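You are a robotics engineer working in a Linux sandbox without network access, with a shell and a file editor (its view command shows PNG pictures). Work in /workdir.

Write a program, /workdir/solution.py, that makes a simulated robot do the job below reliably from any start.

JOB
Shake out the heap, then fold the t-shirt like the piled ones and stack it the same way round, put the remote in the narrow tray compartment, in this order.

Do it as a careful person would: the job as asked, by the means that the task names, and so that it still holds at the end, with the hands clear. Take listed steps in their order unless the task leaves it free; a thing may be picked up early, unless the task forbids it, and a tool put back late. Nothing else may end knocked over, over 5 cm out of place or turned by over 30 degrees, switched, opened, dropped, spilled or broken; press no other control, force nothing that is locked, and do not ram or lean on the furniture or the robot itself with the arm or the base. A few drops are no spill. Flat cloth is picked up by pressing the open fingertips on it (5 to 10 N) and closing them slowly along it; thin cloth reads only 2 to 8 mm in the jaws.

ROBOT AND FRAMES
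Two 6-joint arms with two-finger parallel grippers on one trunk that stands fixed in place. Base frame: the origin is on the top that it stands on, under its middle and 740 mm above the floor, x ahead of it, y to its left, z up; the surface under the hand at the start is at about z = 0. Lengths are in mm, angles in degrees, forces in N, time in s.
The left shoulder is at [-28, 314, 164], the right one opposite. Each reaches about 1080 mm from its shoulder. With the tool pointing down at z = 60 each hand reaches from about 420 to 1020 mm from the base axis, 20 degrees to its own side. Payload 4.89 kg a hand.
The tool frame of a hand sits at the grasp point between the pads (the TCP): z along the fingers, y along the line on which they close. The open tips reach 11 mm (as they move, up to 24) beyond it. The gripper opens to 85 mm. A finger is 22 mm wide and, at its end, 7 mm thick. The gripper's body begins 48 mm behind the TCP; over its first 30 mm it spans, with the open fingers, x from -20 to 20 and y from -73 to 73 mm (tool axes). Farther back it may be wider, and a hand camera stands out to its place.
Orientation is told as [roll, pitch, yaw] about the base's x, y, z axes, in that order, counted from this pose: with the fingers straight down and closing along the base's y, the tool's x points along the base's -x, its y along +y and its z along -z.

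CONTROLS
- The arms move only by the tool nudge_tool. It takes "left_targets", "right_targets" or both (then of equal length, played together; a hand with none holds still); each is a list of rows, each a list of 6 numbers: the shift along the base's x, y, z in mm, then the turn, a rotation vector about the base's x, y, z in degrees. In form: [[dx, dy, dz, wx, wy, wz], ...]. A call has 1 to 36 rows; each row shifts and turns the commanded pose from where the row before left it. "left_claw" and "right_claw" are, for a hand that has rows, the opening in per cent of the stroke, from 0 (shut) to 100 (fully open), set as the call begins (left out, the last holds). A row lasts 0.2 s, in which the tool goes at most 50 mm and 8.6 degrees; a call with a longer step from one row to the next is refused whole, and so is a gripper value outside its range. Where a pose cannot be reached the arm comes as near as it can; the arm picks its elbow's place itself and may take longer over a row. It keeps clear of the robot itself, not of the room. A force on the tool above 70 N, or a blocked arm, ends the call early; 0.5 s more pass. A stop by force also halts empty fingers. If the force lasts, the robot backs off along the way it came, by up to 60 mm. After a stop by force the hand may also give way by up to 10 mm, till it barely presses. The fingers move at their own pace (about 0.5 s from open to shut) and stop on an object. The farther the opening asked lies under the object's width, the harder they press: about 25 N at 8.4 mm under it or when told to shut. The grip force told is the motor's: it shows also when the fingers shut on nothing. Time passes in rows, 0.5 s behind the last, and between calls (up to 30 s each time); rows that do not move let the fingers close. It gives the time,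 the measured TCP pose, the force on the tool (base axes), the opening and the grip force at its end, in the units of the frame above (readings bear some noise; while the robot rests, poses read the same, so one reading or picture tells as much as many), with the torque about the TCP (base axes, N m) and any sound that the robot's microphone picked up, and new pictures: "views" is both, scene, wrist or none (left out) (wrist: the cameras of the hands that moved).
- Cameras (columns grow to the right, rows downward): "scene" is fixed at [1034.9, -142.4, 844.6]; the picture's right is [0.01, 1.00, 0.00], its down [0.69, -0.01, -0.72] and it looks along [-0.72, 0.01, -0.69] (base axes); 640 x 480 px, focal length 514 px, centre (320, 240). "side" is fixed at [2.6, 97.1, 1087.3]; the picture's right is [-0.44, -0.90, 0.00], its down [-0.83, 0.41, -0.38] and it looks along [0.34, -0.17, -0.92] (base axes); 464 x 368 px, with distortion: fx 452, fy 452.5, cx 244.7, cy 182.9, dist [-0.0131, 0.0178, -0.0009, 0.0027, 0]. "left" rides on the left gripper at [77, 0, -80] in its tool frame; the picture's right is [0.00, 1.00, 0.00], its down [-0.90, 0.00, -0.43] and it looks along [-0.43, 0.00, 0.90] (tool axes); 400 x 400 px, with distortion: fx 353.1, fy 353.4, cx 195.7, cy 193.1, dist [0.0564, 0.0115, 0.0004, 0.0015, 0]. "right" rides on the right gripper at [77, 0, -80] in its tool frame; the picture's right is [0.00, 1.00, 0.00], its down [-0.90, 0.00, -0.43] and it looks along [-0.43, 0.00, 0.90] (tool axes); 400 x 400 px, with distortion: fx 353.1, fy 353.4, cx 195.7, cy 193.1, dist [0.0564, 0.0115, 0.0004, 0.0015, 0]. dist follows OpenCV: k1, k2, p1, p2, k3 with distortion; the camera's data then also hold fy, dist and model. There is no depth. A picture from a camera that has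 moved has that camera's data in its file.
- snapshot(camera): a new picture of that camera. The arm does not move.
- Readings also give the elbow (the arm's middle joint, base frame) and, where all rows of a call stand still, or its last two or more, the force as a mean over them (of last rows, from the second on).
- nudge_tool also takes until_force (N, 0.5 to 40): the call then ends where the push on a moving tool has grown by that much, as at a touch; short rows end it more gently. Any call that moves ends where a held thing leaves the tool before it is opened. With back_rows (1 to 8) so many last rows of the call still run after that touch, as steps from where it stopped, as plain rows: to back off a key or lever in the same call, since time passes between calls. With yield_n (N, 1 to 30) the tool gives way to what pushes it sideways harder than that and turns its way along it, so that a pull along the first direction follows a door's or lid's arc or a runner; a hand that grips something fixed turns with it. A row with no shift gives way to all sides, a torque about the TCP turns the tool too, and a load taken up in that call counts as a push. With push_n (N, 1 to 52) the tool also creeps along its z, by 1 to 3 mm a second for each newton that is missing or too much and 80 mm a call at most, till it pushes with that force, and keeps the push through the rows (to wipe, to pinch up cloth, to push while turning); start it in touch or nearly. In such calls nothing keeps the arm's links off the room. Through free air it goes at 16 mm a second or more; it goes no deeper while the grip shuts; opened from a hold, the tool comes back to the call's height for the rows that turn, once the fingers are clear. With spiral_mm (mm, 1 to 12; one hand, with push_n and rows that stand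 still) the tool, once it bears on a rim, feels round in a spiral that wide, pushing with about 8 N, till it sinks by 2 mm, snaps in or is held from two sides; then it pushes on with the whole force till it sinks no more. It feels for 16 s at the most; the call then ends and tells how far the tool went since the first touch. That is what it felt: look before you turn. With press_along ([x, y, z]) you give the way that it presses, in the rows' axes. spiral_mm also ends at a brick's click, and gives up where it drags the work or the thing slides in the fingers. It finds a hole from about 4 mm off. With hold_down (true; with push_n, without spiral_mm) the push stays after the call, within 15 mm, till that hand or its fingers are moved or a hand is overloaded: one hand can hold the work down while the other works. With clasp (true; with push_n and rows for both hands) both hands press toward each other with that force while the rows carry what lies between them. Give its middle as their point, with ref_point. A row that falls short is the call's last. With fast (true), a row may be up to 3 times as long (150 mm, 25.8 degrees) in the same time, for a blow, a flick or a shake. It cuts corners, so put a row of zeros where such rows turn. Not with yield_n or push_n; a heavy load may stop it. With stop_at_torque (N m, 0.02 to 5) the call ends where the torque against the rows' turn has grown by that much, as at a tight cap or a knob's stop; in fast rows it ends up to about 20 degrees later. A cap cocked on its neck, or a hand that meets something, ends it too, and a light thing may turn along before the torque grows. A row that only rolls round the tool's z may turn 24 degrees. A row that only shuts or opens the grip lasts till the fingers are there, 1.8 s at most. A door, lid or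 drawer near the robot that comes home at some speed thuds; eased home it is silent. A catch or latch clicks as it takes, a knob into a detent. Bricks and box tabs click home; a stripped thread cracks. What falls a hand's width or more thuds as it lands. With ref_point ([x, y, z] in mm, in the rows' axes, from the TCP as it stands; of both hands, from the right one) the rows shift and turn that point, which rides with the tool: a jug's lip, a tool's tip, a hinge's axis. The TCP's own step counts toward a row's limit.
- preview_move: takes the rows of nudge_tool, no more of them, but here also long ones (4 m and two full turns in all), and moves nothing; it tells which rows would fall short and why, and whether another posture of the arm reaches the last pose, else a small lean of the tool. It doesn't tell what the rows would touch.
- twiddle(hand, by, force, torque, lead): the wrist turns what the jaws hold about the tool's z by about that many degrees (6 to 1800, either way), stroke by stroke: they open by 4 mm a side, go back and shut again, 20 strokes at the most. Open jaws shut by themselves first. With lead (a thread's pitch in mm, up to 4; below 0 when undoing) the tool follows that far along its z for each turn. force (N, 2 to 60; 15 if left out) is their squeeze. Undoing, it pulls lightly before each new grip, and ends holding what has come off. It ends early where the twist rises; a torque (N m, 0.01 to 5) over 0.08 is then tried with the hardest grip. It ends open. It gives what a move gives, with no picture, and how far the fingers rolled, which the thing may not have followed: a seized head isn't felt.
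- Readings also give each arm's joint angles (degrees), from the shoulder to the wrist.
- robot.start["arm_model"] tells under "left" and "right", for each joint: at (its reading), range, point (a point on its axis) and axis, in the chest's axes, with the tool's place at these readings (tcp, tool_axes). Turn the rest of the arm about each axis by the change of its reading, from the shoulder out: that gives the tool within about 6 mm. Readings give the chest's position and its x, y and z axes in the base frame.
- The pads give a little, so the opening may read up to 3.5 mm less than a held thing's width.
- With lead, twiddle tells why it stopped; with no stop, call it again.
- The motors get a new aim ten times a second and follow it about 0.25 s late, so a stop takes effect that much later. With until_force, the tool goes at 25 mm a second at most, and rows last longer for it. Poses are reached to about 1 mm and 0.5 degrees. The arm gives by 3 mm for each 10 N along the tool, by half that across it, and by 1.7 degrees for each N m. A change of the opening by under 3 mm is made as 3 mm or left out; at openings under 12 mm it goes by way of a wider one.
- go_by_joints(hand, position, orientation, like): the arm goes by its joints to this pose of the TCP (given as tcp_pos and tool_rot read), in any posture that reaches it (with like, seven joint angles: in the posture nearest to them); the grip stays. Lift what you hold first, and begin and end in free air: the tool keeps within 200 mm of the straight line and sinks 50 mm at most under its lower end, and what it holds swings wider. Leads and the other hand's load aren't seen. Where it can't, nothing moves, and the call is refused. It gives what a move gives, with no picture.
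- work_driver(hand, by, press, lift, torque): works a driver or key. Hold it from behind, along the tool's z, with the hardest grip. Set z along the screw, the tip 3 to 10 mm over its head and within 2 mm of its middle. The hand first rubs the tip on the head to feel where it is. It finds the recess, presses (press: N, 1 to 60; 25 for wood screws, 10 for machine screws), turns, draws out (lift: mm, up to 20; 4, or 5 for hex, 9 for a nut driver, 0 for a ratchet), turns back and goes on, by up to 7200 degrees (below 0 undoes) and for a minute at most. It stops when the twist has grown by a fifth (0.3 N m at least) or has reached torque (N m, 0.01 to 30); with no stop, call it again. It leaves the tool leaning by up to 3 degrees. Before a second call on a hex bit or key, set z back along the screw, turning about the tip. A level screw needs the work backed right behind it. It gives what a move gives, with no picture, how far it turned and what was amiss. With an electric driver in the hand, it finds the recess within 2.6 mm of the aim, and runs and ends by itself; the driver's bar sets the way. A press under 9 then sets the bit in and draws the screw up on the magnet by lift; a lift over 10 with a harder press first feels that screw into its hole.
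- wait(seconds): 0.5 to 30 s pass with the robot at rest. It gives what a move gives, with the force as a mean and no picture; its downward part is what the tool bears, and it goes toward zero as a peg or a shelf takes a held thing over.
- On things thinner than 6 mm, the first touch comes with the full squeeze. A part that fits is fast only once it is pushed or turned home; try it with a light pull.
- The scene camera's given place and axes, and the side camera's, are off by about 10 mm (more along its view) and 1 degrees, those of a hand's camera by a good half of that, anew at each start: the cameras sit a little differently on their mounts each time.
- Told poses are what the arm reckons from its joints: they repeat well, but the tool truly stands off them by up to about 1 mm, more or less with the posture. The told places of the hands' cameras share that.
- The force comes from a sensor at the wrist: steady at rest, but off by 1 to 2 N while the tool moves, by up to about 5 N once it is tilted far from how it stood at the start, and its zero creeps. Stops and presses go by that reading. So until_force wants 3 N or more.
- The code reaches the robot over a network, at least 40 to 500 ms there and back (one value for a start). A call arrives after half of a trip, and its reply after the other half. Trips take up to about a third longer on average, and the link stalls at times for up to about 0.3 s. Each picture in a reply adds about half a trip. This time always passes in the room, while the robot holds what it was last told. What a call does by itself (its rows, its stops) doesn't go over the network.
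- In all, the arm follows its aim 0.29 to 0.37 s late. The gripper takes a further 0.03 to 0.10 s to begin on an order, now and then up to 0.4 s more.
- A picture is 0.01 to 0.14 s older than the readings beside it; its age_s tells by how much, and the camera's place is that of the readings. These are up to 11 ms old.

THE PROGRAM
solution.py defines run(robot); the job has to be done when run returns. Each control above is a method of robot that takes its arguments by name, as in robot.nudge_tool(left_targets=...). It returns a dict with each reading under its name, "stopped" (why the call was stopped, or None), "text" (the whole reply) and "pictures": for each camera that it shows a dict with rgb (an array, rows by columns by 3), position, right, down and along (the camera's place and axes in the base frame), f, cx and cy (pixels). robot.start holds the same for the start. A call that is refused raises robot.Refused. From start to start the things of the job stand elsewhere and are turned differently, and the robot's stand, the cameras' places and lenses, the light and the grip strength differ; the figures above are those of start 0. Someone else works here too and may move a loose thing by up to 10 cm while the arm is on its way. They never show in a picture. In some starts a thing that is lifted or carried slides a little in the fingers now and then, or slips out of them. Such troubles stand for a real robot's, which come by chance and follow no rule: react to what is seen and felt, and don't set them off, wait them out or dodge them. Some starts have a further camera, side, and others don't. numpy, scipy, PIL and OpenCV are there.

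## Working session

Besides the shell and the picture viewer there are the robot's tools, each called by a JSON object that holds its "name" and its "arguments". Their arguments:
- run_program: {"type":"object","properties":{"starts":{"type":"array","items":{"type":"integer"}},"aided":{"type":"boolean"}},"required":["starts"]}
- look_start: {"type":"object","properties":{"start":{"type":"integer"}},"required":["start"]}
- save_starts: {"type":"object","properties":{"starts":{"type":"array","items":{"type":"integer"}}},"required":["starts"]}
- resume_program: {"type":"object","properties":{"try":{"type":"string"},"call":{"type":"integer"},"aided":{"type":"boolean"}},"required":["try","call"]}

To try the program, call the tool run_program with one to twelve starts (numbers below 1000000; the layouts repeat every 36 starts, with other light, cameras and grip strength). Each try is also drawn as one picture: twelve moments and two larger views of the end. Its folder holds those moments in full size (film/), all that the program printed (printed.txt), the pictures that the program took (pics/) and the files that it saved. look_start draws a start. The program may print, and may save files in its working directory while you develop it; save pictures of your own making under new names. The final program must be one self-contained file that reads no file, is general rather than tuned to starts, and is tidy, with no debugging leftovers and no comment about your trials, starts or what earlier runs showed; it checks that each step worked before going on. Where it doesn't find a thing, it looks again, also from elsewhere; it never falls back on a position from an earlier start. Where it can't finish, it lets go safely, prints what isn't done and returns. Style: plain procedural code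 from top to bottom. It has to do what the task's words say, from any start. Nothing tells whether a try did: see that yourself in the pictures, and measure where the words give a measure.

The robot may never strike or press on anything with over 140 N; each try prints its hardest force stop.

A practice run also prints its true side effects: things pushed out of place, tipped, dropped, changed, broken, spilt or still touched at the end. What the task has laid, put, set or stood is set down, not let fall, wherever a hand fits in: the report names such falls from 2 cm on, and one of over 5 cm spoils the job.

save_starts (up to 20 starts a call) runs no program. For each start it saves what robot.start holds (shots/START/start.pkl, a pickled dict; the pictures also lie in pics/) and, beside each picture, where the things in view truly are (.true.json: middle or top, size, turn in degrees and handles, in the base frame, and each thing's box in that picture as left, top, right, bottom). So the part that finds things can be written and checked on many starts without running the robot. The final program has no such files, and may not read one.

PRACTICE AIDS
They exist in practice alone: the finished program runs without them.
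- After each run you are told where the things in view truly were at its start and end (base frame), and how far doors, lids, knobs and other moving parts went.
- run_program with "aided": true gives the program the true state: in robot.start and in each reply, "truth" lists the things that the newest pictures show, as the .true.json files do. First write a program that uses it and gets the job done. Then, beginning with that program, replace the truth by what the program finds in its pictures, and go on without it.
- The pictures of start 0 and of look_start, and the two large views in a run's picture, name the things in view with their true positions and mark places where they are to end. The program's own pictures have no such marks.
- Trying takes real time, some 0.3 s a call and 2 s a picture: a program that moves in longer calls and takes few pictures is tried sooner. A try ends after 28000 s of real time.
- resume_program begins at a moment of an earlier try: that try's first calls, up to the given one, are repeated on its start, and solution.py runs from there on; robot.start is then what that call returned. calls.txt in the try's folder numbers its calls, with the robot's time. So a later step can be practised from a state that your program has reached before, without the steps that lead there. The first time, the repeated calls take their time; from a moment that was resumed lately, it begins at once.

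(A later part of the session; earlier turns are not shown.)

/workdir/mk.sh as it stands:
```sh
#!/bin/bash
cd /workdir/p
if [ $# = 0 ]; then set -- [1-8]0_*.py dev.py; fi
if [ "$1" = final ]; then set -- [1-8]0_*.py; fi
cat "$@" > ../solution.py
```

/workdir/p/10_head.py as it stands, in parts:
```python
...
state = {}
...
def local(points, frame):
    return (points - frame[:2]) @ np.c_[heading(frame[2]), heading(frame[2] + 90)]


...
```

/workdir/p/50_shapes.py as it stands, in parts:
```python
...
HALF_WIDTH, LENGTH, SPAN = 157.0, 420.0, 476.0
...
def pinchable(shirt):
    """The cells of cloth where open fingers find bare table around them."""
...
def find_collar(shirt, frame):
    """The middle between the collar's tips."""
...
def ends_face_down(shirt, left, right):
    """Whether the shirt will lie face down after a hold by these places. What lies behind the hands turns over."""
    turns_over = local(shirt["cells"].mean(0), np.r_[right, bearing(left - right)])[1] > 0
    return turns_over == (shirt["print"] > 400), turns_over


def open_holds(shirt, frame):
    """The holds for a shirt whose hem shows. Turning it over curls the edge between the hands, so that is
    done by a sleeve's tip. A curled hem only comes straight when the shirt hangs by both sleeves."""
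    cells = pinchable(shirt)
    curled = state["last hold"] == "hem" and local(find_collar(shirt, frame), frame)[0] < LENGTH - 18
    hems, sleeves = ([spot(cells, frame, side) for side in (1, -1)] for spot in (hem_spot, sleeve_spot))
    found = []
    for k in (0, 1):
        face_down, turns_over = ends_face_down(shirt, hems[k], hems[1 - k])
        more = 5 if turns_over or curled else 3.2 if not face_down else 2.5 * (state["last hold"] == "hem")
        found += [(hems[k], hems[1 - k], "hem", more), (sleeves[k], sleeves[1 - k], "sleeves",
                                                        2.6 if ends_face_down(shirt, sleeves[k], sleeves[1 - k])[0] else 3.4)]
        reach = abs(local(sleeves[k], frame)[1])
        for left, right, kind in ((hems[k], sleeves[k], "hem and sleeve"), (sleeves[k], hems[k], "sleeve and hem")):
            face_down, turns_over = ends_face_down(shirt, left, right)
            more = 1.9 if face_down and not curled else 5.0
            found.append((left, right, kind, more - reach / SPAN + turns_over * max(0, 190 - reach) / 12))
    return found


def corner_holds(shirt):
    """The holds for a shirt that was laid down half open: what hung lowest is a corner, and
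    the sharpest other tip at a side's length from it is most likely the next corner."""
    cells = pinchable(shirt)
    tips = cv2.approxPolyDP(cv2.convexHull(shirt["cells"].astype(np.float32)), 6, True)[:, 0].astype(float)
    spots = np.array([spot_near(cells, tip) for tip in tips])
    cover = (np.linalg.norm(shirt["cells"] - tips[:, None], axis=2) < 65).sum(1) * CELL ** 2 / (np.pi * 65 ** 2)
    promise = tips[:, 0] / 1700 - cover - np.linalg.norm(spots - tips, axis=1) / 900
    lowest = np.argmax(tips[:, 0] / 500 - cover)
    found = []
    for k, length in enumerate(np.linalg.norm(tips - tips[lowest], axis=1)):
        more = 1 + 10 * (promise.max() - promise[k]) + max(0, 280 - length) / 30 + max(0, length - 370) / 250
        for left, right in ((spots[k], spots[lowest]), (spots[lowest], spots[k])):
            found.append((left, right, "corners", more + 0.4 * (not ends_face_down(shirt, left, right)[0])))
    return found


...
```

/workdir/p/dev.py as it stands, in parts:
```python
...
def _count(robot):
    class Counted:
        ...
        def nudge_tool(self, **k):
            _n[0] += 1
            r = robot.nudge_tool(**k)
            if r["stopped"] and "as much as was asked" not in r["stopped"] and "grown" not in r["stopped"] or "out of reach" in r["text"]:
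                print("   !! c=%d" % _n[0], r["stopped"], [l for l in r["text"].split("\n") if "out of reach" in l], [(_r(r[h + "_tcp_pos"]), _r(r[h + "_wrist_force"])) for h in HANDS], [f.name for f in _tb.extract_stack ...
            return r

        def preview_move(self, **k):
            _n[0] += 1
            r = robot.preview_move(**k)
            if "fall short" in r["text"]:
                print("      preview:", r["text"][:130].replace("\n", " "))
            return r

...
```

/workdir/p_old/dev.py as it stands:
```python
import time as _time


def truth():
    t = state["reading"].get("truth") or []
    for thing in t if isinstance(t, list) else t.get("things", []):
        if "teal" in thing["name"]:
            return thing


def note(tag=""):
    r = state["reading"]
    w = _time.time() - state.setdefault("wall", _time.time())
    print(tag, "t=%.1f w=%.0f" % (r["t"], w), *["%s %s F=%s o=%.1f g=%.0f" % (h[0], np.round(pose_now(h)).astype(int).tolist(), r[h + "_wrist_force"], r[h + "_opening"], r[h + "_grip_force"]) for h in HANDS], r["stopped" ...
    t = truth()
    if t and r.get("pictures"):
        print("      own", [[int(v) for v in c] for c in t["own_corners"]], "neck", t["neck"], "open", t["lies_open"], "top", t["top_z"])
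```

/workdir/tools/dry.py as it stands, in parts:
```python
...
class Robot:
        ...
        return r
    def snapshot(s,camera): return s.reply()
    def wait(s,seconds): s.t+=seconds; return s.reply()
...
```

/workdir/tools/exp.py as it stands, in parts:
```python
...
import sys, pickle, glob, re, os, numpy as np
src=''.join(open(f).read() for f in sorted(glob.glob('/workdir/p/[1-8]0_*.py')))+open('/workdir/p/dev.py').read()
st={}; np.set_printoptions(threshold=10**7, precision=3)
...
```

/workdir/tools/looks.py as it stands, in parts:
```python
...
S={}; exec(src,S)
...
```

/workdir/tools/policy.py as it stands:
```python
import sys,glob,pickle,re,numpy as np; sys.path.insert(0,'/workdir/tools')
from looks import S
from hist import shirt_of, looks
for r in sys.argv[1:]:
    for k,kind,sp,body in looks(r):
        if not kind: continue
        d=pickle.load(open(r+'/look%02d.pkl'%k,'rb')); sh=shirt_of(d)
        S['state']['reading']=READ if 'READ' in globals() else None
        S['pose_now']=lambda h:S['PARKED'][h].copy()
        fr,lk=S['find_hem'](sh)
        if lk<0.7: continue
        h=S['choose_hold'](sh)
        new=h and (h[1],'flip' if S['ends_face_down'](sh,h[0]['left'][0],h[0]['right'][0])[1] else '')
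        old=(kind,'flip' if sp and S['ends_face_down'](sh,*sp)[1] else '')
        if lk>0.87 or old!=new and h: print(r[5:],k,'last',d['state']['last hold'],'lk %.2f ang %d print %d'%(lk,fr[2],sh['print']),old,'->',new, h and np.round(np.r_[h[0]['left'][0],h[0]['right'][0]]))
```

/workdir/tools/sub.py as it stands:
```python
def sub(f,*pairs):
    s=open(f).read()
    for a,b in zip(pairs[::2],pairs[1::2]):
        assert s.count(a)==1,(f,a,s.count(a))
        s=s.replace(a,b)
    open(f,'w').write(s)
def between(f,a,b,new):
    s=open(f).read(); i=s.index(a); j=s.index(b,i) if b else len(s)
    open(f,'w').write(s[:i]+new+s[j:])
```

```bash
cd /workdir && python3 - <<'E'
import sys; sys.path.insert(0,'tools')
from sub import sub, between
sub('p/dev.py','''            if r["stopped"] and "as much as was asked" not in r["stopped"] and "grown" not in r["stopped"] or "out of reach" in r["text"]:
''','''            key = "".join(c for c in r["stopped"] or "" if not c.isdigit()).split(":", 1)[-1]
            new = key not in state.setdefault("stops", {""})
            state["stops"].add(key)
            if new or r["stopped"] and "until_force" not in k or "out of reach" in r["text"]:
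''')
sub('tools/dry.py','''    def snapshot(s,camera)''','''    def preview_move(s,**a): return {'text':'every row is in reach'}
    def snapshot(s,camera)''')
sub('tools/policy.py',"        fr,lk=","        S['state']['failed pinches']=[]; S['in_reach']=lambda p:True\n        fr,lk=","lambda h:S['PARKED'][h].copy()","lambda h:S['PARKED'][h].copy() if h=='left' else np.array([451,-165,458,0,25,0.])")
E
./mk.sh; time python3 tools/policy.py runs/020_start{24,25,28,30,33,35} runs/023_start* | cut -c1-170
```

```text
020_start24 4 last corners lk 1.00 ang -180 print 0 ('hem and sleeve', '') -> ('hem and sleeve', '') [476. -66. 194.  46.]
020_start24 5 last hem and sleeve lk 1.00 ang -78 print 4704 ('hem and sleeve', 'flip') -> ('hem', '') [469.  37. 199. -20.]
020_start24 7 last corners lk 1.00 ang -84 print 4244 ('hem and sleeve', 'flip') -> ('hem and sleeve', 'flip') [ 460.   27.  526. -210.]
020_start24 8 last hem and sleeve lk 0.84 ang -74 print 0 ('corners', 'flip') -> ('hem', '') [419.  -8. 178. -69.]
020_start24 9 last corners lk 1.00 ang -84 print 4712 ('hem and sleeve', 'flip') -> ('hem and sleeve', 'flip') [ 441.    7.  526. -224.]
020_start24 10 last hem and sleeve lk 0.90 ang -78 print 0 ('hem', '') -> ('hem', '') [427. -11. 178. -57.]
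020_start24 11 last hem lk 0.88 ang -4 print 0 ('sleeve and hem', '') -> ('sleeve and hem', '') [444. -20. 168. -48.]
020_start24 12 last sleeve and hem lk 0.99 ang 82 print 0 ('hem', '') -> ('hem', '') [ 192. -295.  472. -337.]
020_start25 4 last corners lk 1.00 ang -172 print 0 ('hem and sleeve', '') -> ('hem and sleeve', '') [426. -21. 189.  33.]
020_start25 5 last hem and sleeve lk 1.00 ang -78 print 112 ('hem', '') -> ('hem', '') [483.   6. 202. -49.]
020_start25 6 last hem lk 1.00 ang -4 print 5536 ('hem and sleeve', 'flip') -> ('hem and sleeve', 'flip') [170. -35. 495.  29.]
020_start25 7 last hem and sleeve lk 0.99 ang -78 print 0 ('hem', '') -> ('hem', '') [419.  34. 157. -22.]
020_start25 8 last hem lk 1.00 ang 0 print 0 ('sleeve and hem', '') -> ('sleeve and hem', '') [527.  29. 172. -31.]
020_start25 9 last sleeve and hem lk 1.00 ang 82 print 0 ('hem', '') -> ('sleeve and hem', '') [ 200.   23.  187. -327.]
020_start25 10 last sleeve and hem lk 1.00 ang 82 print 0 ('sleeve and hem', '') -> ('sleeve and hem', '') [ 200.   23.  187. -327.]
020_start25 11 last sleeve and hem lk 1.00 ang 82 print 0 ('hem', '') -> ('hem', '') [ 204. -322.  500. -352.]
020_start28 4 last corners lk 1.00 ang 172 print 2824 ('sleeve and hem', 'flip') -> ('hem and sleeve', 'flip') [ 472. -325.  191. -345.]
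020_start28 5 last sleeve and hem lk 0.96 ang 78 print 0 ('hem', '') -> ('hem', '') [ 181. -344.  432. -406.]
020_start28 6 last sleeve and hem lk 0.96 ang 78 print 0 ('sleeve and hem', '') -> ('hem', '') [ 181. -344.  432. -406.]
020_start28 7 last sleeve and hem lk 0.93 ang 74 print 0 ('hem', '') -> ('hem', '') [ 210. -335.  452. -400.]
020_start30 5 last corners lk 1.00 ang 160 print 568 ('sleeve and hem', 'flip') -> ('sleeve and hem', 'flip') [ 300.   -0.  514. -103.]
020_start30 6 last sleeve and hem lk 1.00 ang 78 print 0 ('hem', '') -> ('sleeve and hem', '') [ 178.  -14.  153. -297.]
020_start30 7 last sleeve and hem lk 1.00 ang 78 print 0 ('sleeve and hem', '') -> ('sleeve and hem', '') [ 175.  -27.  153. -298.]
020_start30 8 last sleeve and hem lk 1.00 ang 82 print 0 ('hem', '') -> ('hem', '') [ 206. -316.  489. -354.]
020_start33 4 last corners lk 0.91 ang 88 print 0 ('corners', 'flip') -> ('corners', 'flip') [ 182.   22.  470. -295.]
020_start33 7 last ends lk 0.92 ang -112 print 3400 ('hem and sleeve', 'flip') -> ('hem and sleeve', 'flip') [ 481.  -65.  418. -387.]
020_start33 8 last hem and sleeve lk 0.89 ang -70 print 0 ('hem', '') -> ('hem', '') [409.  57. 180. -24.]
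020_start35 3 last ends lk 1.00 ang -180 print 3720 ('sleeve and hem', 'flip') -> ('sleeve and hem', 'flip') [222.  55. 510. -18.]
020_start35 4 last sleeve and hem lk 0.99 ang 82 print 0 ('hem', '') -> ('sleeve and hem', '') [ 179.   27.  183. -307.]
020_start35 5 last sleeve and hem lk 0.98 ang 82 print 0 ('sleeve and hem', '') -> ('sleeve and hem', '') [ 179.   27.  184. -307.]
020_start35 6 last sleeve and hem lk 1.00 ang 82 print 0 ('hem', '') -> ('hem', '') [ 197. -321.  478. -368.]
023_start37 4 last corners lk 1.00 ang -180 print 4 ('hem and sleeve', '') -> ('hem and sleeve', '') [474. -66. 195.  40.]
023_start37 5 last hem and sleeve lk 0.99 ang -74 print 5408 ('hem', 'flip') -> ('hem', '') [457.  37. 196. -35.]
023_start37 13 last corners lk 0.98 ang -76 print 4888 ('hem', 'flip') -> ('hem and sleeve', 'flip') [ 422.   58.  526. -169.]
023_start40 6 last corners lk 0.93 ang -80 print 0 ('hem', '') -> ('hem', '') [435.   7. 183. -34.]
023_start43 4 last corners lk 1.00 ang -180 print 0 ('hem and sleeve', '') -> ('hem and sleeve', '') [461. -68. 190.  40.]
023_start43 5 last hem and sleeve lk 1.00 ang -74 print 5324 ('hem', 'flip') -> ('hem', '') [479.  28. 197. -39.]
023_start43 13 last corners lk 0.95 ang -76 print 0 ('hem', '') -> ('hem', '') [396.  36. 147. -29.]
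023_start43 14 last hem lk 0.96 ang 4 print 0 ('sleeve and hem', '') -> ('sleeve and hem', '') [522. -20. 166. -49.]
023_start43 17 last corners lk 0.92 ang -96 print 0 ('hem', '') -> ('hem', '') [476.   2. 171.  38.]
023_start43 18 last hem lk 1.00 ang -168 print 0 ('hem and sleeve', '') -> ('hem and sleeve', '') [497. -35. 167. -32.]
023_start43 19 last hem and sleeve lk 1.00 ang -78 print 0 ('hem', '') -> ('hem', '') [480.  25. 194. -34.]
023_start46 5 last corners lk 1.00 ang -168 print 0 ('hem and sleeve', '') -> ('hem and sleeve', '') [461.  15. 184.  45.]
023_start46 6 last hem and sleeve lk 1.00 ang -78 print 0 ('hem', '') -> ('hem', '') [469.  10. 195. -53.]
023_start46 15 last corners lk 0.98 ang -88 print 5144 ('hem', 'flip') -> ('hem and sleeve', 'flip') [ 457.   -7.  525. -331.]
023_start46 27 last corners lk 1.00 ang 152 print 0 ('sleeve and hem', '') -> ('sleeves', '') [ 327.   50.  176. -299.]
023_start46 28 last corners lk 1.00 ang 152 print 0 ('sleeve and hem', '') -> ('sleeves', '') [ 326.   50.  176. -299.]
023_start46 29 last corners lk 1.00 ang 152 print 0 ('hem', 'flip') -> ('sleeves', '') [ 327.   50.  176. -299.]
023_start46 30 last hem lk 0.95 ang -4 print 5460 ('sleeve and hem', '') -> ('sleeves', 'flip') [ 401.   58.  443. -373.]
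023_start49 3 last ends lk 0.88 ang -140 print 3008 ('corners', 'flip') -> ('corners', 'flip') [ 438. -182.  225. -391.]
023_start49 5 last corners lk 1.00 ang 160 print 540 ('hem', 'flip') -> ('hem and sleeve', 'flip') [ 412. -361.  184. -319.]
023_start49 8 last None lk 0.82 ang 144 print 0 ('ends', 'flip') -> ('ends', '') [ 500. -109.  145. -315.]
023_start49 9 last None lk 0.83 ang 144 print 0 ('ends', 'flip') -> ('ends', '') [ 499. -107.  145. -315.]
023_start49 11 last None lk 0.83 ang 144 print 0 ('ends', 'flip') -> ('ends', '') [ 499. -107.  145. -315.]
023_start49 13 last None lk 0.83 ang 144 print 0 ('tip', '') -> ('ends', '') [ 499. -108.  145. -315.]
023_start49 16 last corners lk 0.96 ang 168 print 0 ('hem and sleeve', '') -> ('hem and sleeve', '') [525. -68. 298.  46.]
023_start49 17 last hem and sleeve lk 0.99 ang -74 print 0 ('hem', '') -> ('hem', '') [487.   7. 196. -66.]
023_start49 18 last hem lk 1.00 ang 0 print 0 ('sleeve and hem', '') -> ('sleeves', 'flip') [ 451.   26.  397. -395.]
023_start49 19 last sleeve and hem lk 0.98 ang 82 print 0 ('hem', '') -> ('hem', '') [ 216. -302.  506. -354.]
023_start52 3 last ends lk 1.00 ang -176 print 0 ('hem and sleeve', '') -> ('hem and sleeve', '') [488.  45. 217.  44.]
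023_start52 4 last hem and sleeve lk 1.00 ang -82 print 0 ('hem', '') -> ('hem', '') [486.  10. 196. -44.]
023_start60 4 last corners lk 1.00 ang -180 print 28 ('hem and sleeve', '') -> ('hem and sleeve', '') [476. -59. 196.  52.]
023_start60 5 last hem and sleeve lk 1.00 ang -78 print 5516 ('hem', 'flip') -> ('sleeves', 'flip') [ 526. -196.  193. -351.]
023_start61 4 last corners lk 0.99 ang 168 print 2920 ('hem', 'flip') -> ('sleeve and hem', 'flip') [293.  45. 522. -47.]
023_start61 11 last corners lk 0.95 ang 76 print 0 ('hem', '') -> ('sleeve and hem', '') [ 177.   -5.  178. -346.]
023_start61 12 last corners lk 0.94 ang 76 print 0 ('hem', '') -> ('sleeve and hem', '') [ 177.   -5.  179. -347.]
023_start61 13 last corners lk 0.94 ang 76 print 0 ('sleeve and hem', '') -> ('sleeve and hem', '') [ 177.   -5.  178. -346.]
023_start61 14 last sleeve and hem lk 0.98 ang 74 print 0 ('hem', '') -> ('hem', '') [ 223. -322.  479. -384.]
023_start63 2 last None lk 0.76 ang -24 print 0 ('ends', '') -> ('ends', 'flip') [ 343.   34.  234. -334.]
023_start63 4 last corners lk 0.92 ang 88 print 0 ('corners', 'flip') -> ('corners', 'flip') [ 389.  -60.  459. -304.]
023_start63 5 last corners lk 0.89 ang 4 print 5328 ('sleeve and hem', '') -> ('sleeve and hem', 'flip') [ 442. -373.  182. -312.]
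023_start63 6 last sleeve and hem lk 1.00 ang 86 print 5508 ('hem', 'flip') -> ('sleeves', 'flip') [214.  -8. 525. -24.]
023_start63 7 last hem lk 0.98 ang 4 print 0 ('sleeve and hem', '') -> ('sleeve and hem', '') [426.  34. 147. -47.]
023_start63 8 last sleeve and hem lk 1.00 ang 82 print 0 ('hem', '') -> ('hem', '') [ 222. -308.  504. -350.]
023_start63 17 last corners lk 0.87 ang 116 print 0 ('hem', '') -> ('hem', '') [ 303. -405.  525. -308.]
023_start63 18 last hem lk 0.98 ang 168 print 0 ('sleeve and hem', '') -> ('sleeves', '') [ 348.  -20.  191. -338.]
023_start63 19 last hem lk 0.98 ang 168 print 0 ('sleeve and hem', '') -> ('sleeves', '') [ 348.  -20.  189. -338.]
023_start63 20 last hem lk 0.98 ang 168 print 0 ('hem', 'flip') -> ('sleeves', '') [ 348.  -20.  190. -338.]
023_start63 21 last hem lk 0.95 ang 4 print 5640 ('hem and sleeve', '') -> ('sleeves', 'flip') [ 374.   -3.  434. -336.]
023_start63 22 last hem lk 0.95 ang 4 print 5656 ('hem and sleeve', '') -> ('sleeves', 'flip') [ 374.   -3.  434. -336.]
023_start63 23 last hem lk 0.95 ang 4 print 5628 ('hem and sleeve', '') -> ('sleeves', 'flip') [ 374.   -3.  434. -336.]
023_start63 24 last hem lk 0.95 ang 4 print 5644 ('sleeve and hem', 'flip') -> ('sleeves', 'flip') [ 374.   -3.  434. -336.]
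023_start63 25 last hem lk 0.95 ang 4 print 5656 ('hem', '') -> ('sleeves', 'flip') [ 374.   -3.  434. -336.]
023_start63 26 last hem lk 0.95 ang 4 print 5644 ('hem and sleeve', '') -> ('sleeves', 'flip') [ 374.   -3.  434. -336.]
023_start67 4 last corners lk 1.00 ang -180 print 0 ('hem and sleeve', '') -> ('hem and sleeve', '') [470. -54. 194.  61.]
023_start67 5 last hem and sleeve lk 1.00 ang -78 print 5496 ('hem', 'flip') -> ('hem', '') [477.  36. 195. -31.]
023_start67 13 last corners lk 0.97 ang 0 print 0 ('hem', '') -> ('hem', '') [ 188.  -24.  178. -329.]
023_start67 15 last corners lk 0.90 ang -76 print 4632 ('hem', 'flip') -> ('sleeves', 'flip') [ 526. -215.  182. -322.]
023_start67 23 last corners lk 1.00 ang 176 print 0 ('hem and sleeve', '') -> ('hem and sleeve', '') [489. -49. 189.  56.]
023_start67 24 last hem and sleeve lk 1.00 ang -74 print 0 ('hem', '') -> ('hem', '') [480.  44. 197. -26.]
023_start68 4 last corners lk 1.00 ang -176 print 0 ('hem and sleeve', '') -> ('hem and sleeve', '') [455. -46. 179.  41.]
023_start68 5 last hem and sleeve lk 0.86 ang -82 print 440 ('hem', 'flip') -> ('sleeves', 'flip') [ 526. -231.  201. -353.]
023_start68 14 last corners lk 0.97 ang 84 print 0 ('hem', '') -> ('sleeves', '') [ 526. -127.  185.  -28.]
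023_start68 15 last corners lk 0.97 ang 88 print 0 ('hem', '') -> ('sleeves', '') [ 525. -114.  183.  -37.]
023_start68 16 last corners lk 0.97 ang 84 print 0 ('hem', '') -> ('sleeves', '') [ 526. -127.  185.  -28.]
023_start68 17 last corners lk 0.97 ang 84 print 0 ('hem', 'flip') -> ('sleeves', '') [ 526. -127.  185.  -28.]
023_start68 18 last corners lk 0.97 ang 84 print 0 ('sleeve and hem', 'flip') -> ('sleeves', '') [ 526. -127.  185.  -28.]
023_start68 19 last sleeve and hem lk 0.98 ang 94 print 3520 ('hem', 'flip') -> ('sleeve and hem', 'flip') [ 516.  -68.  453. -315.]
023_start68 20 last sleeve and hem lk 0.98 ang 94 print 3548 ('hem', 'flip') -> ('sleeve and hem', 'flip') [ 516.  -68.  453. -315.]
023_start68 21 last sleeve and hem lk 0.98 ang 94 print 3540 ('sleeve and hem', '') -> ('sleeve and hem', 'flip') [ 516.  -68.  453. -315.]
023_start68 22 last sleeve and hem lk 0.97 ang 94 print 3516 ('hem', 'flip') -> ('sleeve and hem', 'flip') [ 524.   -8.  507. -291.]
023_start68 23 last hem lk 0.97 ang -4 print 0 ('sleeve and hem', '') -> ('sleeves', 'flip') [ 477.  -59.  401. -327.]
023_start68 24 last sleeve and hem lk 0.93 ang 94 print 0 ('hem', '') -> ('hem', '') [ 221. -320.  505. -292.]
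023_start68 25 last hem lk 0.95 ang 4 print 0 ('sleeve and hem', '') -> ('sleeves', 'flip') [ 497.  -58.  460. -345.]
023_start68 26 last sleeve and hem lk 0.96 ang 94 print 0 ('hem', '') -> ('hem', '') [ 217. -319.  493. -305.]
023_start69 4 last corners lk 0.89 ang 84 print 0 ('hem', '') -> ('sleeve and hem', '') [ 181.   -2.  181. -332.]
023_start69 5 last corners lk 0.89 ang 84 print 0 ('hem', '') -> ('sleeve and hem', '') [ 181.   -3.  181. -332.]
023_start69 6 last corners lk 0.89 ang 84 print 0 ('sleeve and hem', '') -> ('sleeve and hem', '') [ 181.   -2.  181. -332.]
023_start69 7 last sleeve and hem lk 0.90 ang 82 print 0 ('hem', '') -> ('hem', '') [ 225. -319.  488. -351.]
real	2m44.431s
user	2m41.942s
sys	0m3.473s
```

```bash
cd /workdir && python3 - <<'E'
import sys; sys.path.insert(0,'tools')
from sub import sub, between
between('p/50_shapes.py','def open_holds','def corner_holds','''def open_holds(shirt, frame):
    """The holds for a shirt whose hem shows. Turning it over curls the edge between the hands, so that is
    done by a sleeve's very tip. A curled hem only comes straight when the shirt hangs by both sleeves."""
    hems, sleeves, hem_tips, sleeve_tips = (np.array([spot(cells, frame, side) for side in (1, -1)])
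                                            for cells in (pinchable(shirt), shirt["cells"]) for spot in (hem_spot, sleeve_spot))
    hem_misses, sleeve_misses = (np.linalg.norm(miss, axis=1) / 12 for miss in (hems - hem_tips, sleeves - sleeve_tips))
    again = state["last hold"] == "hem"
    curled = again and local(find_collar(shirt, frame), frame)[0] < LENGTH - 18
    found = []
    for k in (0, 1):
        face_down, turns_over = ends_face_down(shirt, hems[k], hems[1 - k])
        more = 5.0 if turns_over or curled else 3.2 if not face_down else 2.5 * again
        found.append((hems[k], hems[1 - k], "hem", more + hem_misses.max()))
        face_down, _ = ends_face_down(shirt, sleeves[k], sleeves[1 - k])
        found.append((sleeves[k], sleeves[1 - k], "sleeves", 2.6 if face_down else 3.4))
        for left, right, kind in ((hems[k], sleeves[k], "hem and sleeve"), (sleeves[k], hems[k], "sleeve and hem")):
            face_down, turns_over = ends_face_down(shirt, left, right)
            more = (1.9 if face_down and not curled else 5.0) - abs(local(sleeves[k], frame)[1]) / SPAN
            found.append((left, right, kind, more + hem_misses[k] + turns_over * sleeve_misses[k]))
    return found


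''')
sub('tools/policy.py','if lk<0.7: continue','if lk<0.85 or sh["print"]<400 and abs(fr[2])<140: continue')
E
./mk.sh; time python3 tools/policy.py runs/020_start{24,25,28,30,31,32,33,35} runs/023_start* | cut -c1-170
```

```text
020_start24 4 last corners lk 1.00 ang -180 print 0 ('hem and sleeve', '') -> ('hem and sleeve', '') [476. -66. 194.  46.]
020_start24 5 last hem and sleeve lk 1.00 ang -78 print 4704 ('hem and sleeve', 'flip') -> ('hem', '') [469.  37. 199. -20.]
020_start24 7 last corners lk 1.00 ang -84 print 4244 ('hem and sleeve', 'flip') -> ('sleeves', 'flip') [ 526. -210.  169. -316.]
020_start24 9 last corners lk 1.00 ang -84 print 4712 ('hem and sleeve', 'flip') -> ('sleeves', 'flip') [ 526. -224.  183. -311.]
020_start25 4 last corners lk 1.00 ang -172 print 0 ('hem and sleeve', '') -> ('hem and sleeve', '') [426. -21. 189.  33.]
020_start25 6 last hem lk 1.00 ang -4 print 5536 ('hem and sleeve', 'flip') -> ('hem and sleeve', 'flip') [170. -35. 495.  29.]
020_start28 4 last corners lk 1.00 ang 172 print 2824 ('sleeve and hem', 'flip') -> ('sleeve and hem', 'flip') [279.  13. 515. -46.]
020_start30 5 last corners lk 1.00 ang 160 print 568 ('sleeve and hem', 'flip') -> ('sleeve and hem', 'flip') [ 300.   -0.  514. -103.]
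020_start31 4 last corners lk 1.00 ang -180 print 0 ('hem and sleeve', '') -> ('hem and sleeve', '') [465. -46. 185.  69.]
020_start31 5 last hem and sleeve lk 1.00 ang -74 print 5180 ('hem and sleeve', 'flip') -> ('hem', '') [475.  56. 194. -23.]
020_start31 7 last corners lk 0.94 ang -76 print 5076 ('hem and sleeve', 'flip') -> ('sleeves', 'flip') [ 526. -175.  173. -341.]
020_start31 9 last corners lk 0.90 ang 120 print 4232 ('sleeve and hem', 'flip') -> ('sleeves', '') [ 432.    5.  187. -227.]
020_start31 11 last corners lk 1.00 ang -84 print 4676 ('hem and sleeve', 'flip') -> ('sleeves', 'flip') [ 526. -208.  170. -340.]
020_start31 13 last corners lk 1.00 ang -84 print 4140 ('hem and sleeve', 'flip') -> ('sleeves', 'flip') [ 526. -230.  177. -333.]
020_start32 4 last corners lk 1.00 ang -176 print 0 ('hem and sleeve', '') -> ('hem and sleeve', '') [436. -48. 192.  27.]
020_start32 6 last hem lk 1.00 ang 0 print 5404 ('hem and sleeve', 'flip') -> ('hem and sleeve', 'flip') [164. -46. 486.  20.]
020_start32 8 last corners lk 0.90 ang 116 print 5176 ('sleeve and hem', 'flip') -> ('sleeves', '') [ 429.   19.  194. -223.]
020_start32 10 last corners lk 0.89 ang -72 print 5292 ('hem and sleeve', 'flip') -> ('sleeves', 'flip') [ 527. -169.  182. -350.]
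020_start32 12 last corners lk 0.89 ang 128 print 4428 ('sleeve and hem', 'flip') -> ('sleeves', '') [ 406.    6.  188. -238.]
020_start32 14 last corners lk 0.98 ang -84 print 4264 ('hem and sleeve', 'flip') -> ('sleeves', 'flip') [ 526. -226.  181. -348.]
020_start33 7 last ends lk 0.92 ang -112 print 3400 ('hem and sleeve', 'flip') -> ('hem and sleeve', 'flip') [ 481.  -65.  418. -387.]
020_start35 3 last ends lk 1.00 ang -180 print 3720 ('sleeve and hem', 'flip') -> ('sleeve and hem', 'flip') [222.  55. 510. -18.]
023_start37 4 last corners lk 1.00 ang -180 print 4 ('hem and sleeve', '') -> ('hem and sleeve', '') [474. -66. 195.  40.]
023_start37 5 last hem and sleeve lk 0.99 ang -74 print 5408 ('hem', 'flip') -> ('hem', '') [457.  37. 196. -35.]
023_start37 13 last corners lk 0.98 ang -76 print 4888 ('hem', 'flip') -> ('sleeves', 'flip') [ 526. -169.  174. -336.]
023_start43 4 last corners lk 1.00 ang -180 print 0 ('hem and sleeve', '') -> ('hem and sleeve', '') [461. -68. 190.  40.]
023_start43 5 last hem and sleeve lk 1.00 ang -74 print 5324 ('hem', 'flip') -> ('hem and sleeve', 'flip') [ 479.   28.  526. -198.]
023_start43 18 last hem lk 1.00 ang -168 print 0 ('hem and sleeve', '') -> ('hem and sleeve', '') [497. -35. 167. -32.]
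023_start46 5 last corners lk 1.00 ang -168 print 0 ('hem and sleeve', '') -> ('hem and sleeve', '') [461.  15. 184.  45.]
023_start46 15 last corners lk 0.98 ang -88 print 5144 ('hem', 'flip') -> ('sleeves', 'flip') [ 525. -331.  178. -330.]
023_start46 27 last corners lk 1.00 ang 152 print 0 ('sleeve and hem', '') -> ('sleeves', '') [ 327.   50.  176. -299.]
023_start46 28 last corners lk 1.00 ang 152 print 0 ('sleeve and hem', '') -> ('sleeves', '') [ 326.   50.  176. -299.]
023_start46 29 last corners lk 1.00 ang 152 print 0 ('hem', 'flip') -> ('sleeves', '') [ 327.   50.  176. -299.]
023_start46 30 last hem lk 0.95 ang -4 print 5460 ('sleeve and hem', '') -> ('sleeves', 'flip') [ 401.   58.  443. -373.]
023_start49 3 last ends lk 0.88 ang -140 print 3008 ('corners', 'flip') -> ('corners', 'flip') [ 438. -182.  225. -391.]
023_start49 5 last corners lk 1.00 ang 160 print 540 ('hem', 'flip') -> ('sleeve and hem', 'flip') [297.   7. 510. -99.]
023_start49 16 last corners lk 0.96 ang 168 print 0 ('hem and sleeve', '') -> ('sleeves', '') [ 298.   46.  184. -332.]
023_start52 3 last ends lk 1.00 ang -176 print 0 ('hem and sleeve', '') -> ('hem and sleeve', '') [488.  45. 217.  44.]
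023_start60 4 last corners lk 1.00 ang -180 print 28 ('hem and sleeve', '') -> ('hem and sleeve', '') [476. -59. 196.  52.]
023_start60 5 last hem and sleeve lk 1.00 ang -78 print 5516 ('hem', 'flip') -> ('sleeves', 'flip') [ 526. -196.  193. -351.]
023_start61 4 last corners lk 0.99 ang 168 print 2920 ('hem', 'flip') -> ('sleeve and hem', 'flip') [293.  45. 522. -47.]
023_start63 5 last corners lk 0.89 ang 4 print 5328 ('sleeve and hem', '') -> ('hem and sleeve', 'flip') [179. -53. 493.  -6.]
023_start63 6 last sleeve and hem lk 1.00 ang 86 print 5508 ('hem', 'flip') -> ('sleeves', 'flip') [214.  -8. 525. -24.]
023_start63 18 last hem lk 0.98 ang 168 print 0 ('sleeve and hem', '') -> ('sleeves', '') [ 348.  -20.  191. -338.]
023_start63 19 last hem lk 0.98 ang 168 print 0 ('sleeve and hem', '') -> ('sleeves', '') [ 348.  -20.  189. -338.]
023_start63 20 last hem lk 0.98 ang 168 print 0 ('hem', 'flip') -> ('sleeves', '') [ 348.  -20.  190. -338.]
023_start63 21 last hem lk 0.95 ang 4 print 5640 ('hem and sleeve', '') -> ('sleeves', 'flip') [ 374.   -3.  434. -336.]
023_start63 22 last hem lk 0.95 ang 4 print 5656 ('hem and sleeve', '') -> ('sleeves', 'flip') [ 374.   -3.  434. -336.]
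023_start63 23 last hem lk 0.95 ang 4 print 5628 ('hem and sleeve', '') -> ('sleeves', 'flip') [ 374.   -3.  434. -336.]
023_start63 24 last hem lk 0.95 ang 4 print 5644 ('sleeve and hem', 'flip') -> ('sleeves', 'flip') [ 374.   -3.  434. -336.]
023_start63 25 last hem lk 0.95 ang 4 print 5656 ('hem', '') -> ('sleeves', 'flip') [ 374.   -3.  434. -336.]
023_start63 26 last hem lk 0.95 ang 4 print 5644 ('hem and sleeve', '') -> ('sleeves', 'flip') [ 374.   -3.  434. -336.]
023_start67 4 last corners lk 1.00 ang -180 print 0 ('hem and sleeve', '') -> ('hem and sleeve', '') [470. -54. 194.  61.]
023_start67 5 last hem and sleeve lk 1.00 ang -78 print 5496 ('hem', 'flip') -> ('hem', '') [477.  36. 195. -31.]
023_start67 15 last corners lk 0.90 ang -76 print 4632 ('hem', 'flip') -> ('sleeves', 'flip') [ 526. -215.  182. -322.]
023_start67 23 last corners lk 1.00 ang 176 print 0 ('hem and sleeve', '') -> ('hem and sleeve', '') [489. -49. 189.  56.]
023_start68 4 last corners lk 1.00 ang -176 print 0 ('hem and sleeve', '') -> ('hem and sleeve', '') [455. -46. 179.  41.]
023_start68 5 last hem and sleeve lk 0.86 ang -82 print 440 ('hem', 'flip') -> ('sleeves', 'flip') [ 526. -231.  201. -353.]
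023_start68 19 last sleeve and hem lk 0.98 ang 94 print 3520 ('hem', 'flip') -> ('sleeve and hem', 'flip') [ 516.  -68.  453. -315.]
023_start68 20 last sleeve and hem lk 0.98 ang 94 print 3548 ('hem', 'flip') -> ('sleeve and hem', 'flip') [ 516.  -68.  453. -315.]
023_start68 21 last sleeve and hem lk 0.98 ang 94 print 3540 ('sleeve and hem', '') -> ('sleeve and hem', 'flip') [ 516.  -68.  453. -315.]
023_start68 22 last sleeve and hem lk 0.97 ang 94 print 3516 ('hem', 'flip') -> ('sleeves', 'flip') [226.  15. 524.  -8.]
real	1m46.245s
user	1m45.116s
sys	0m2.315s
```

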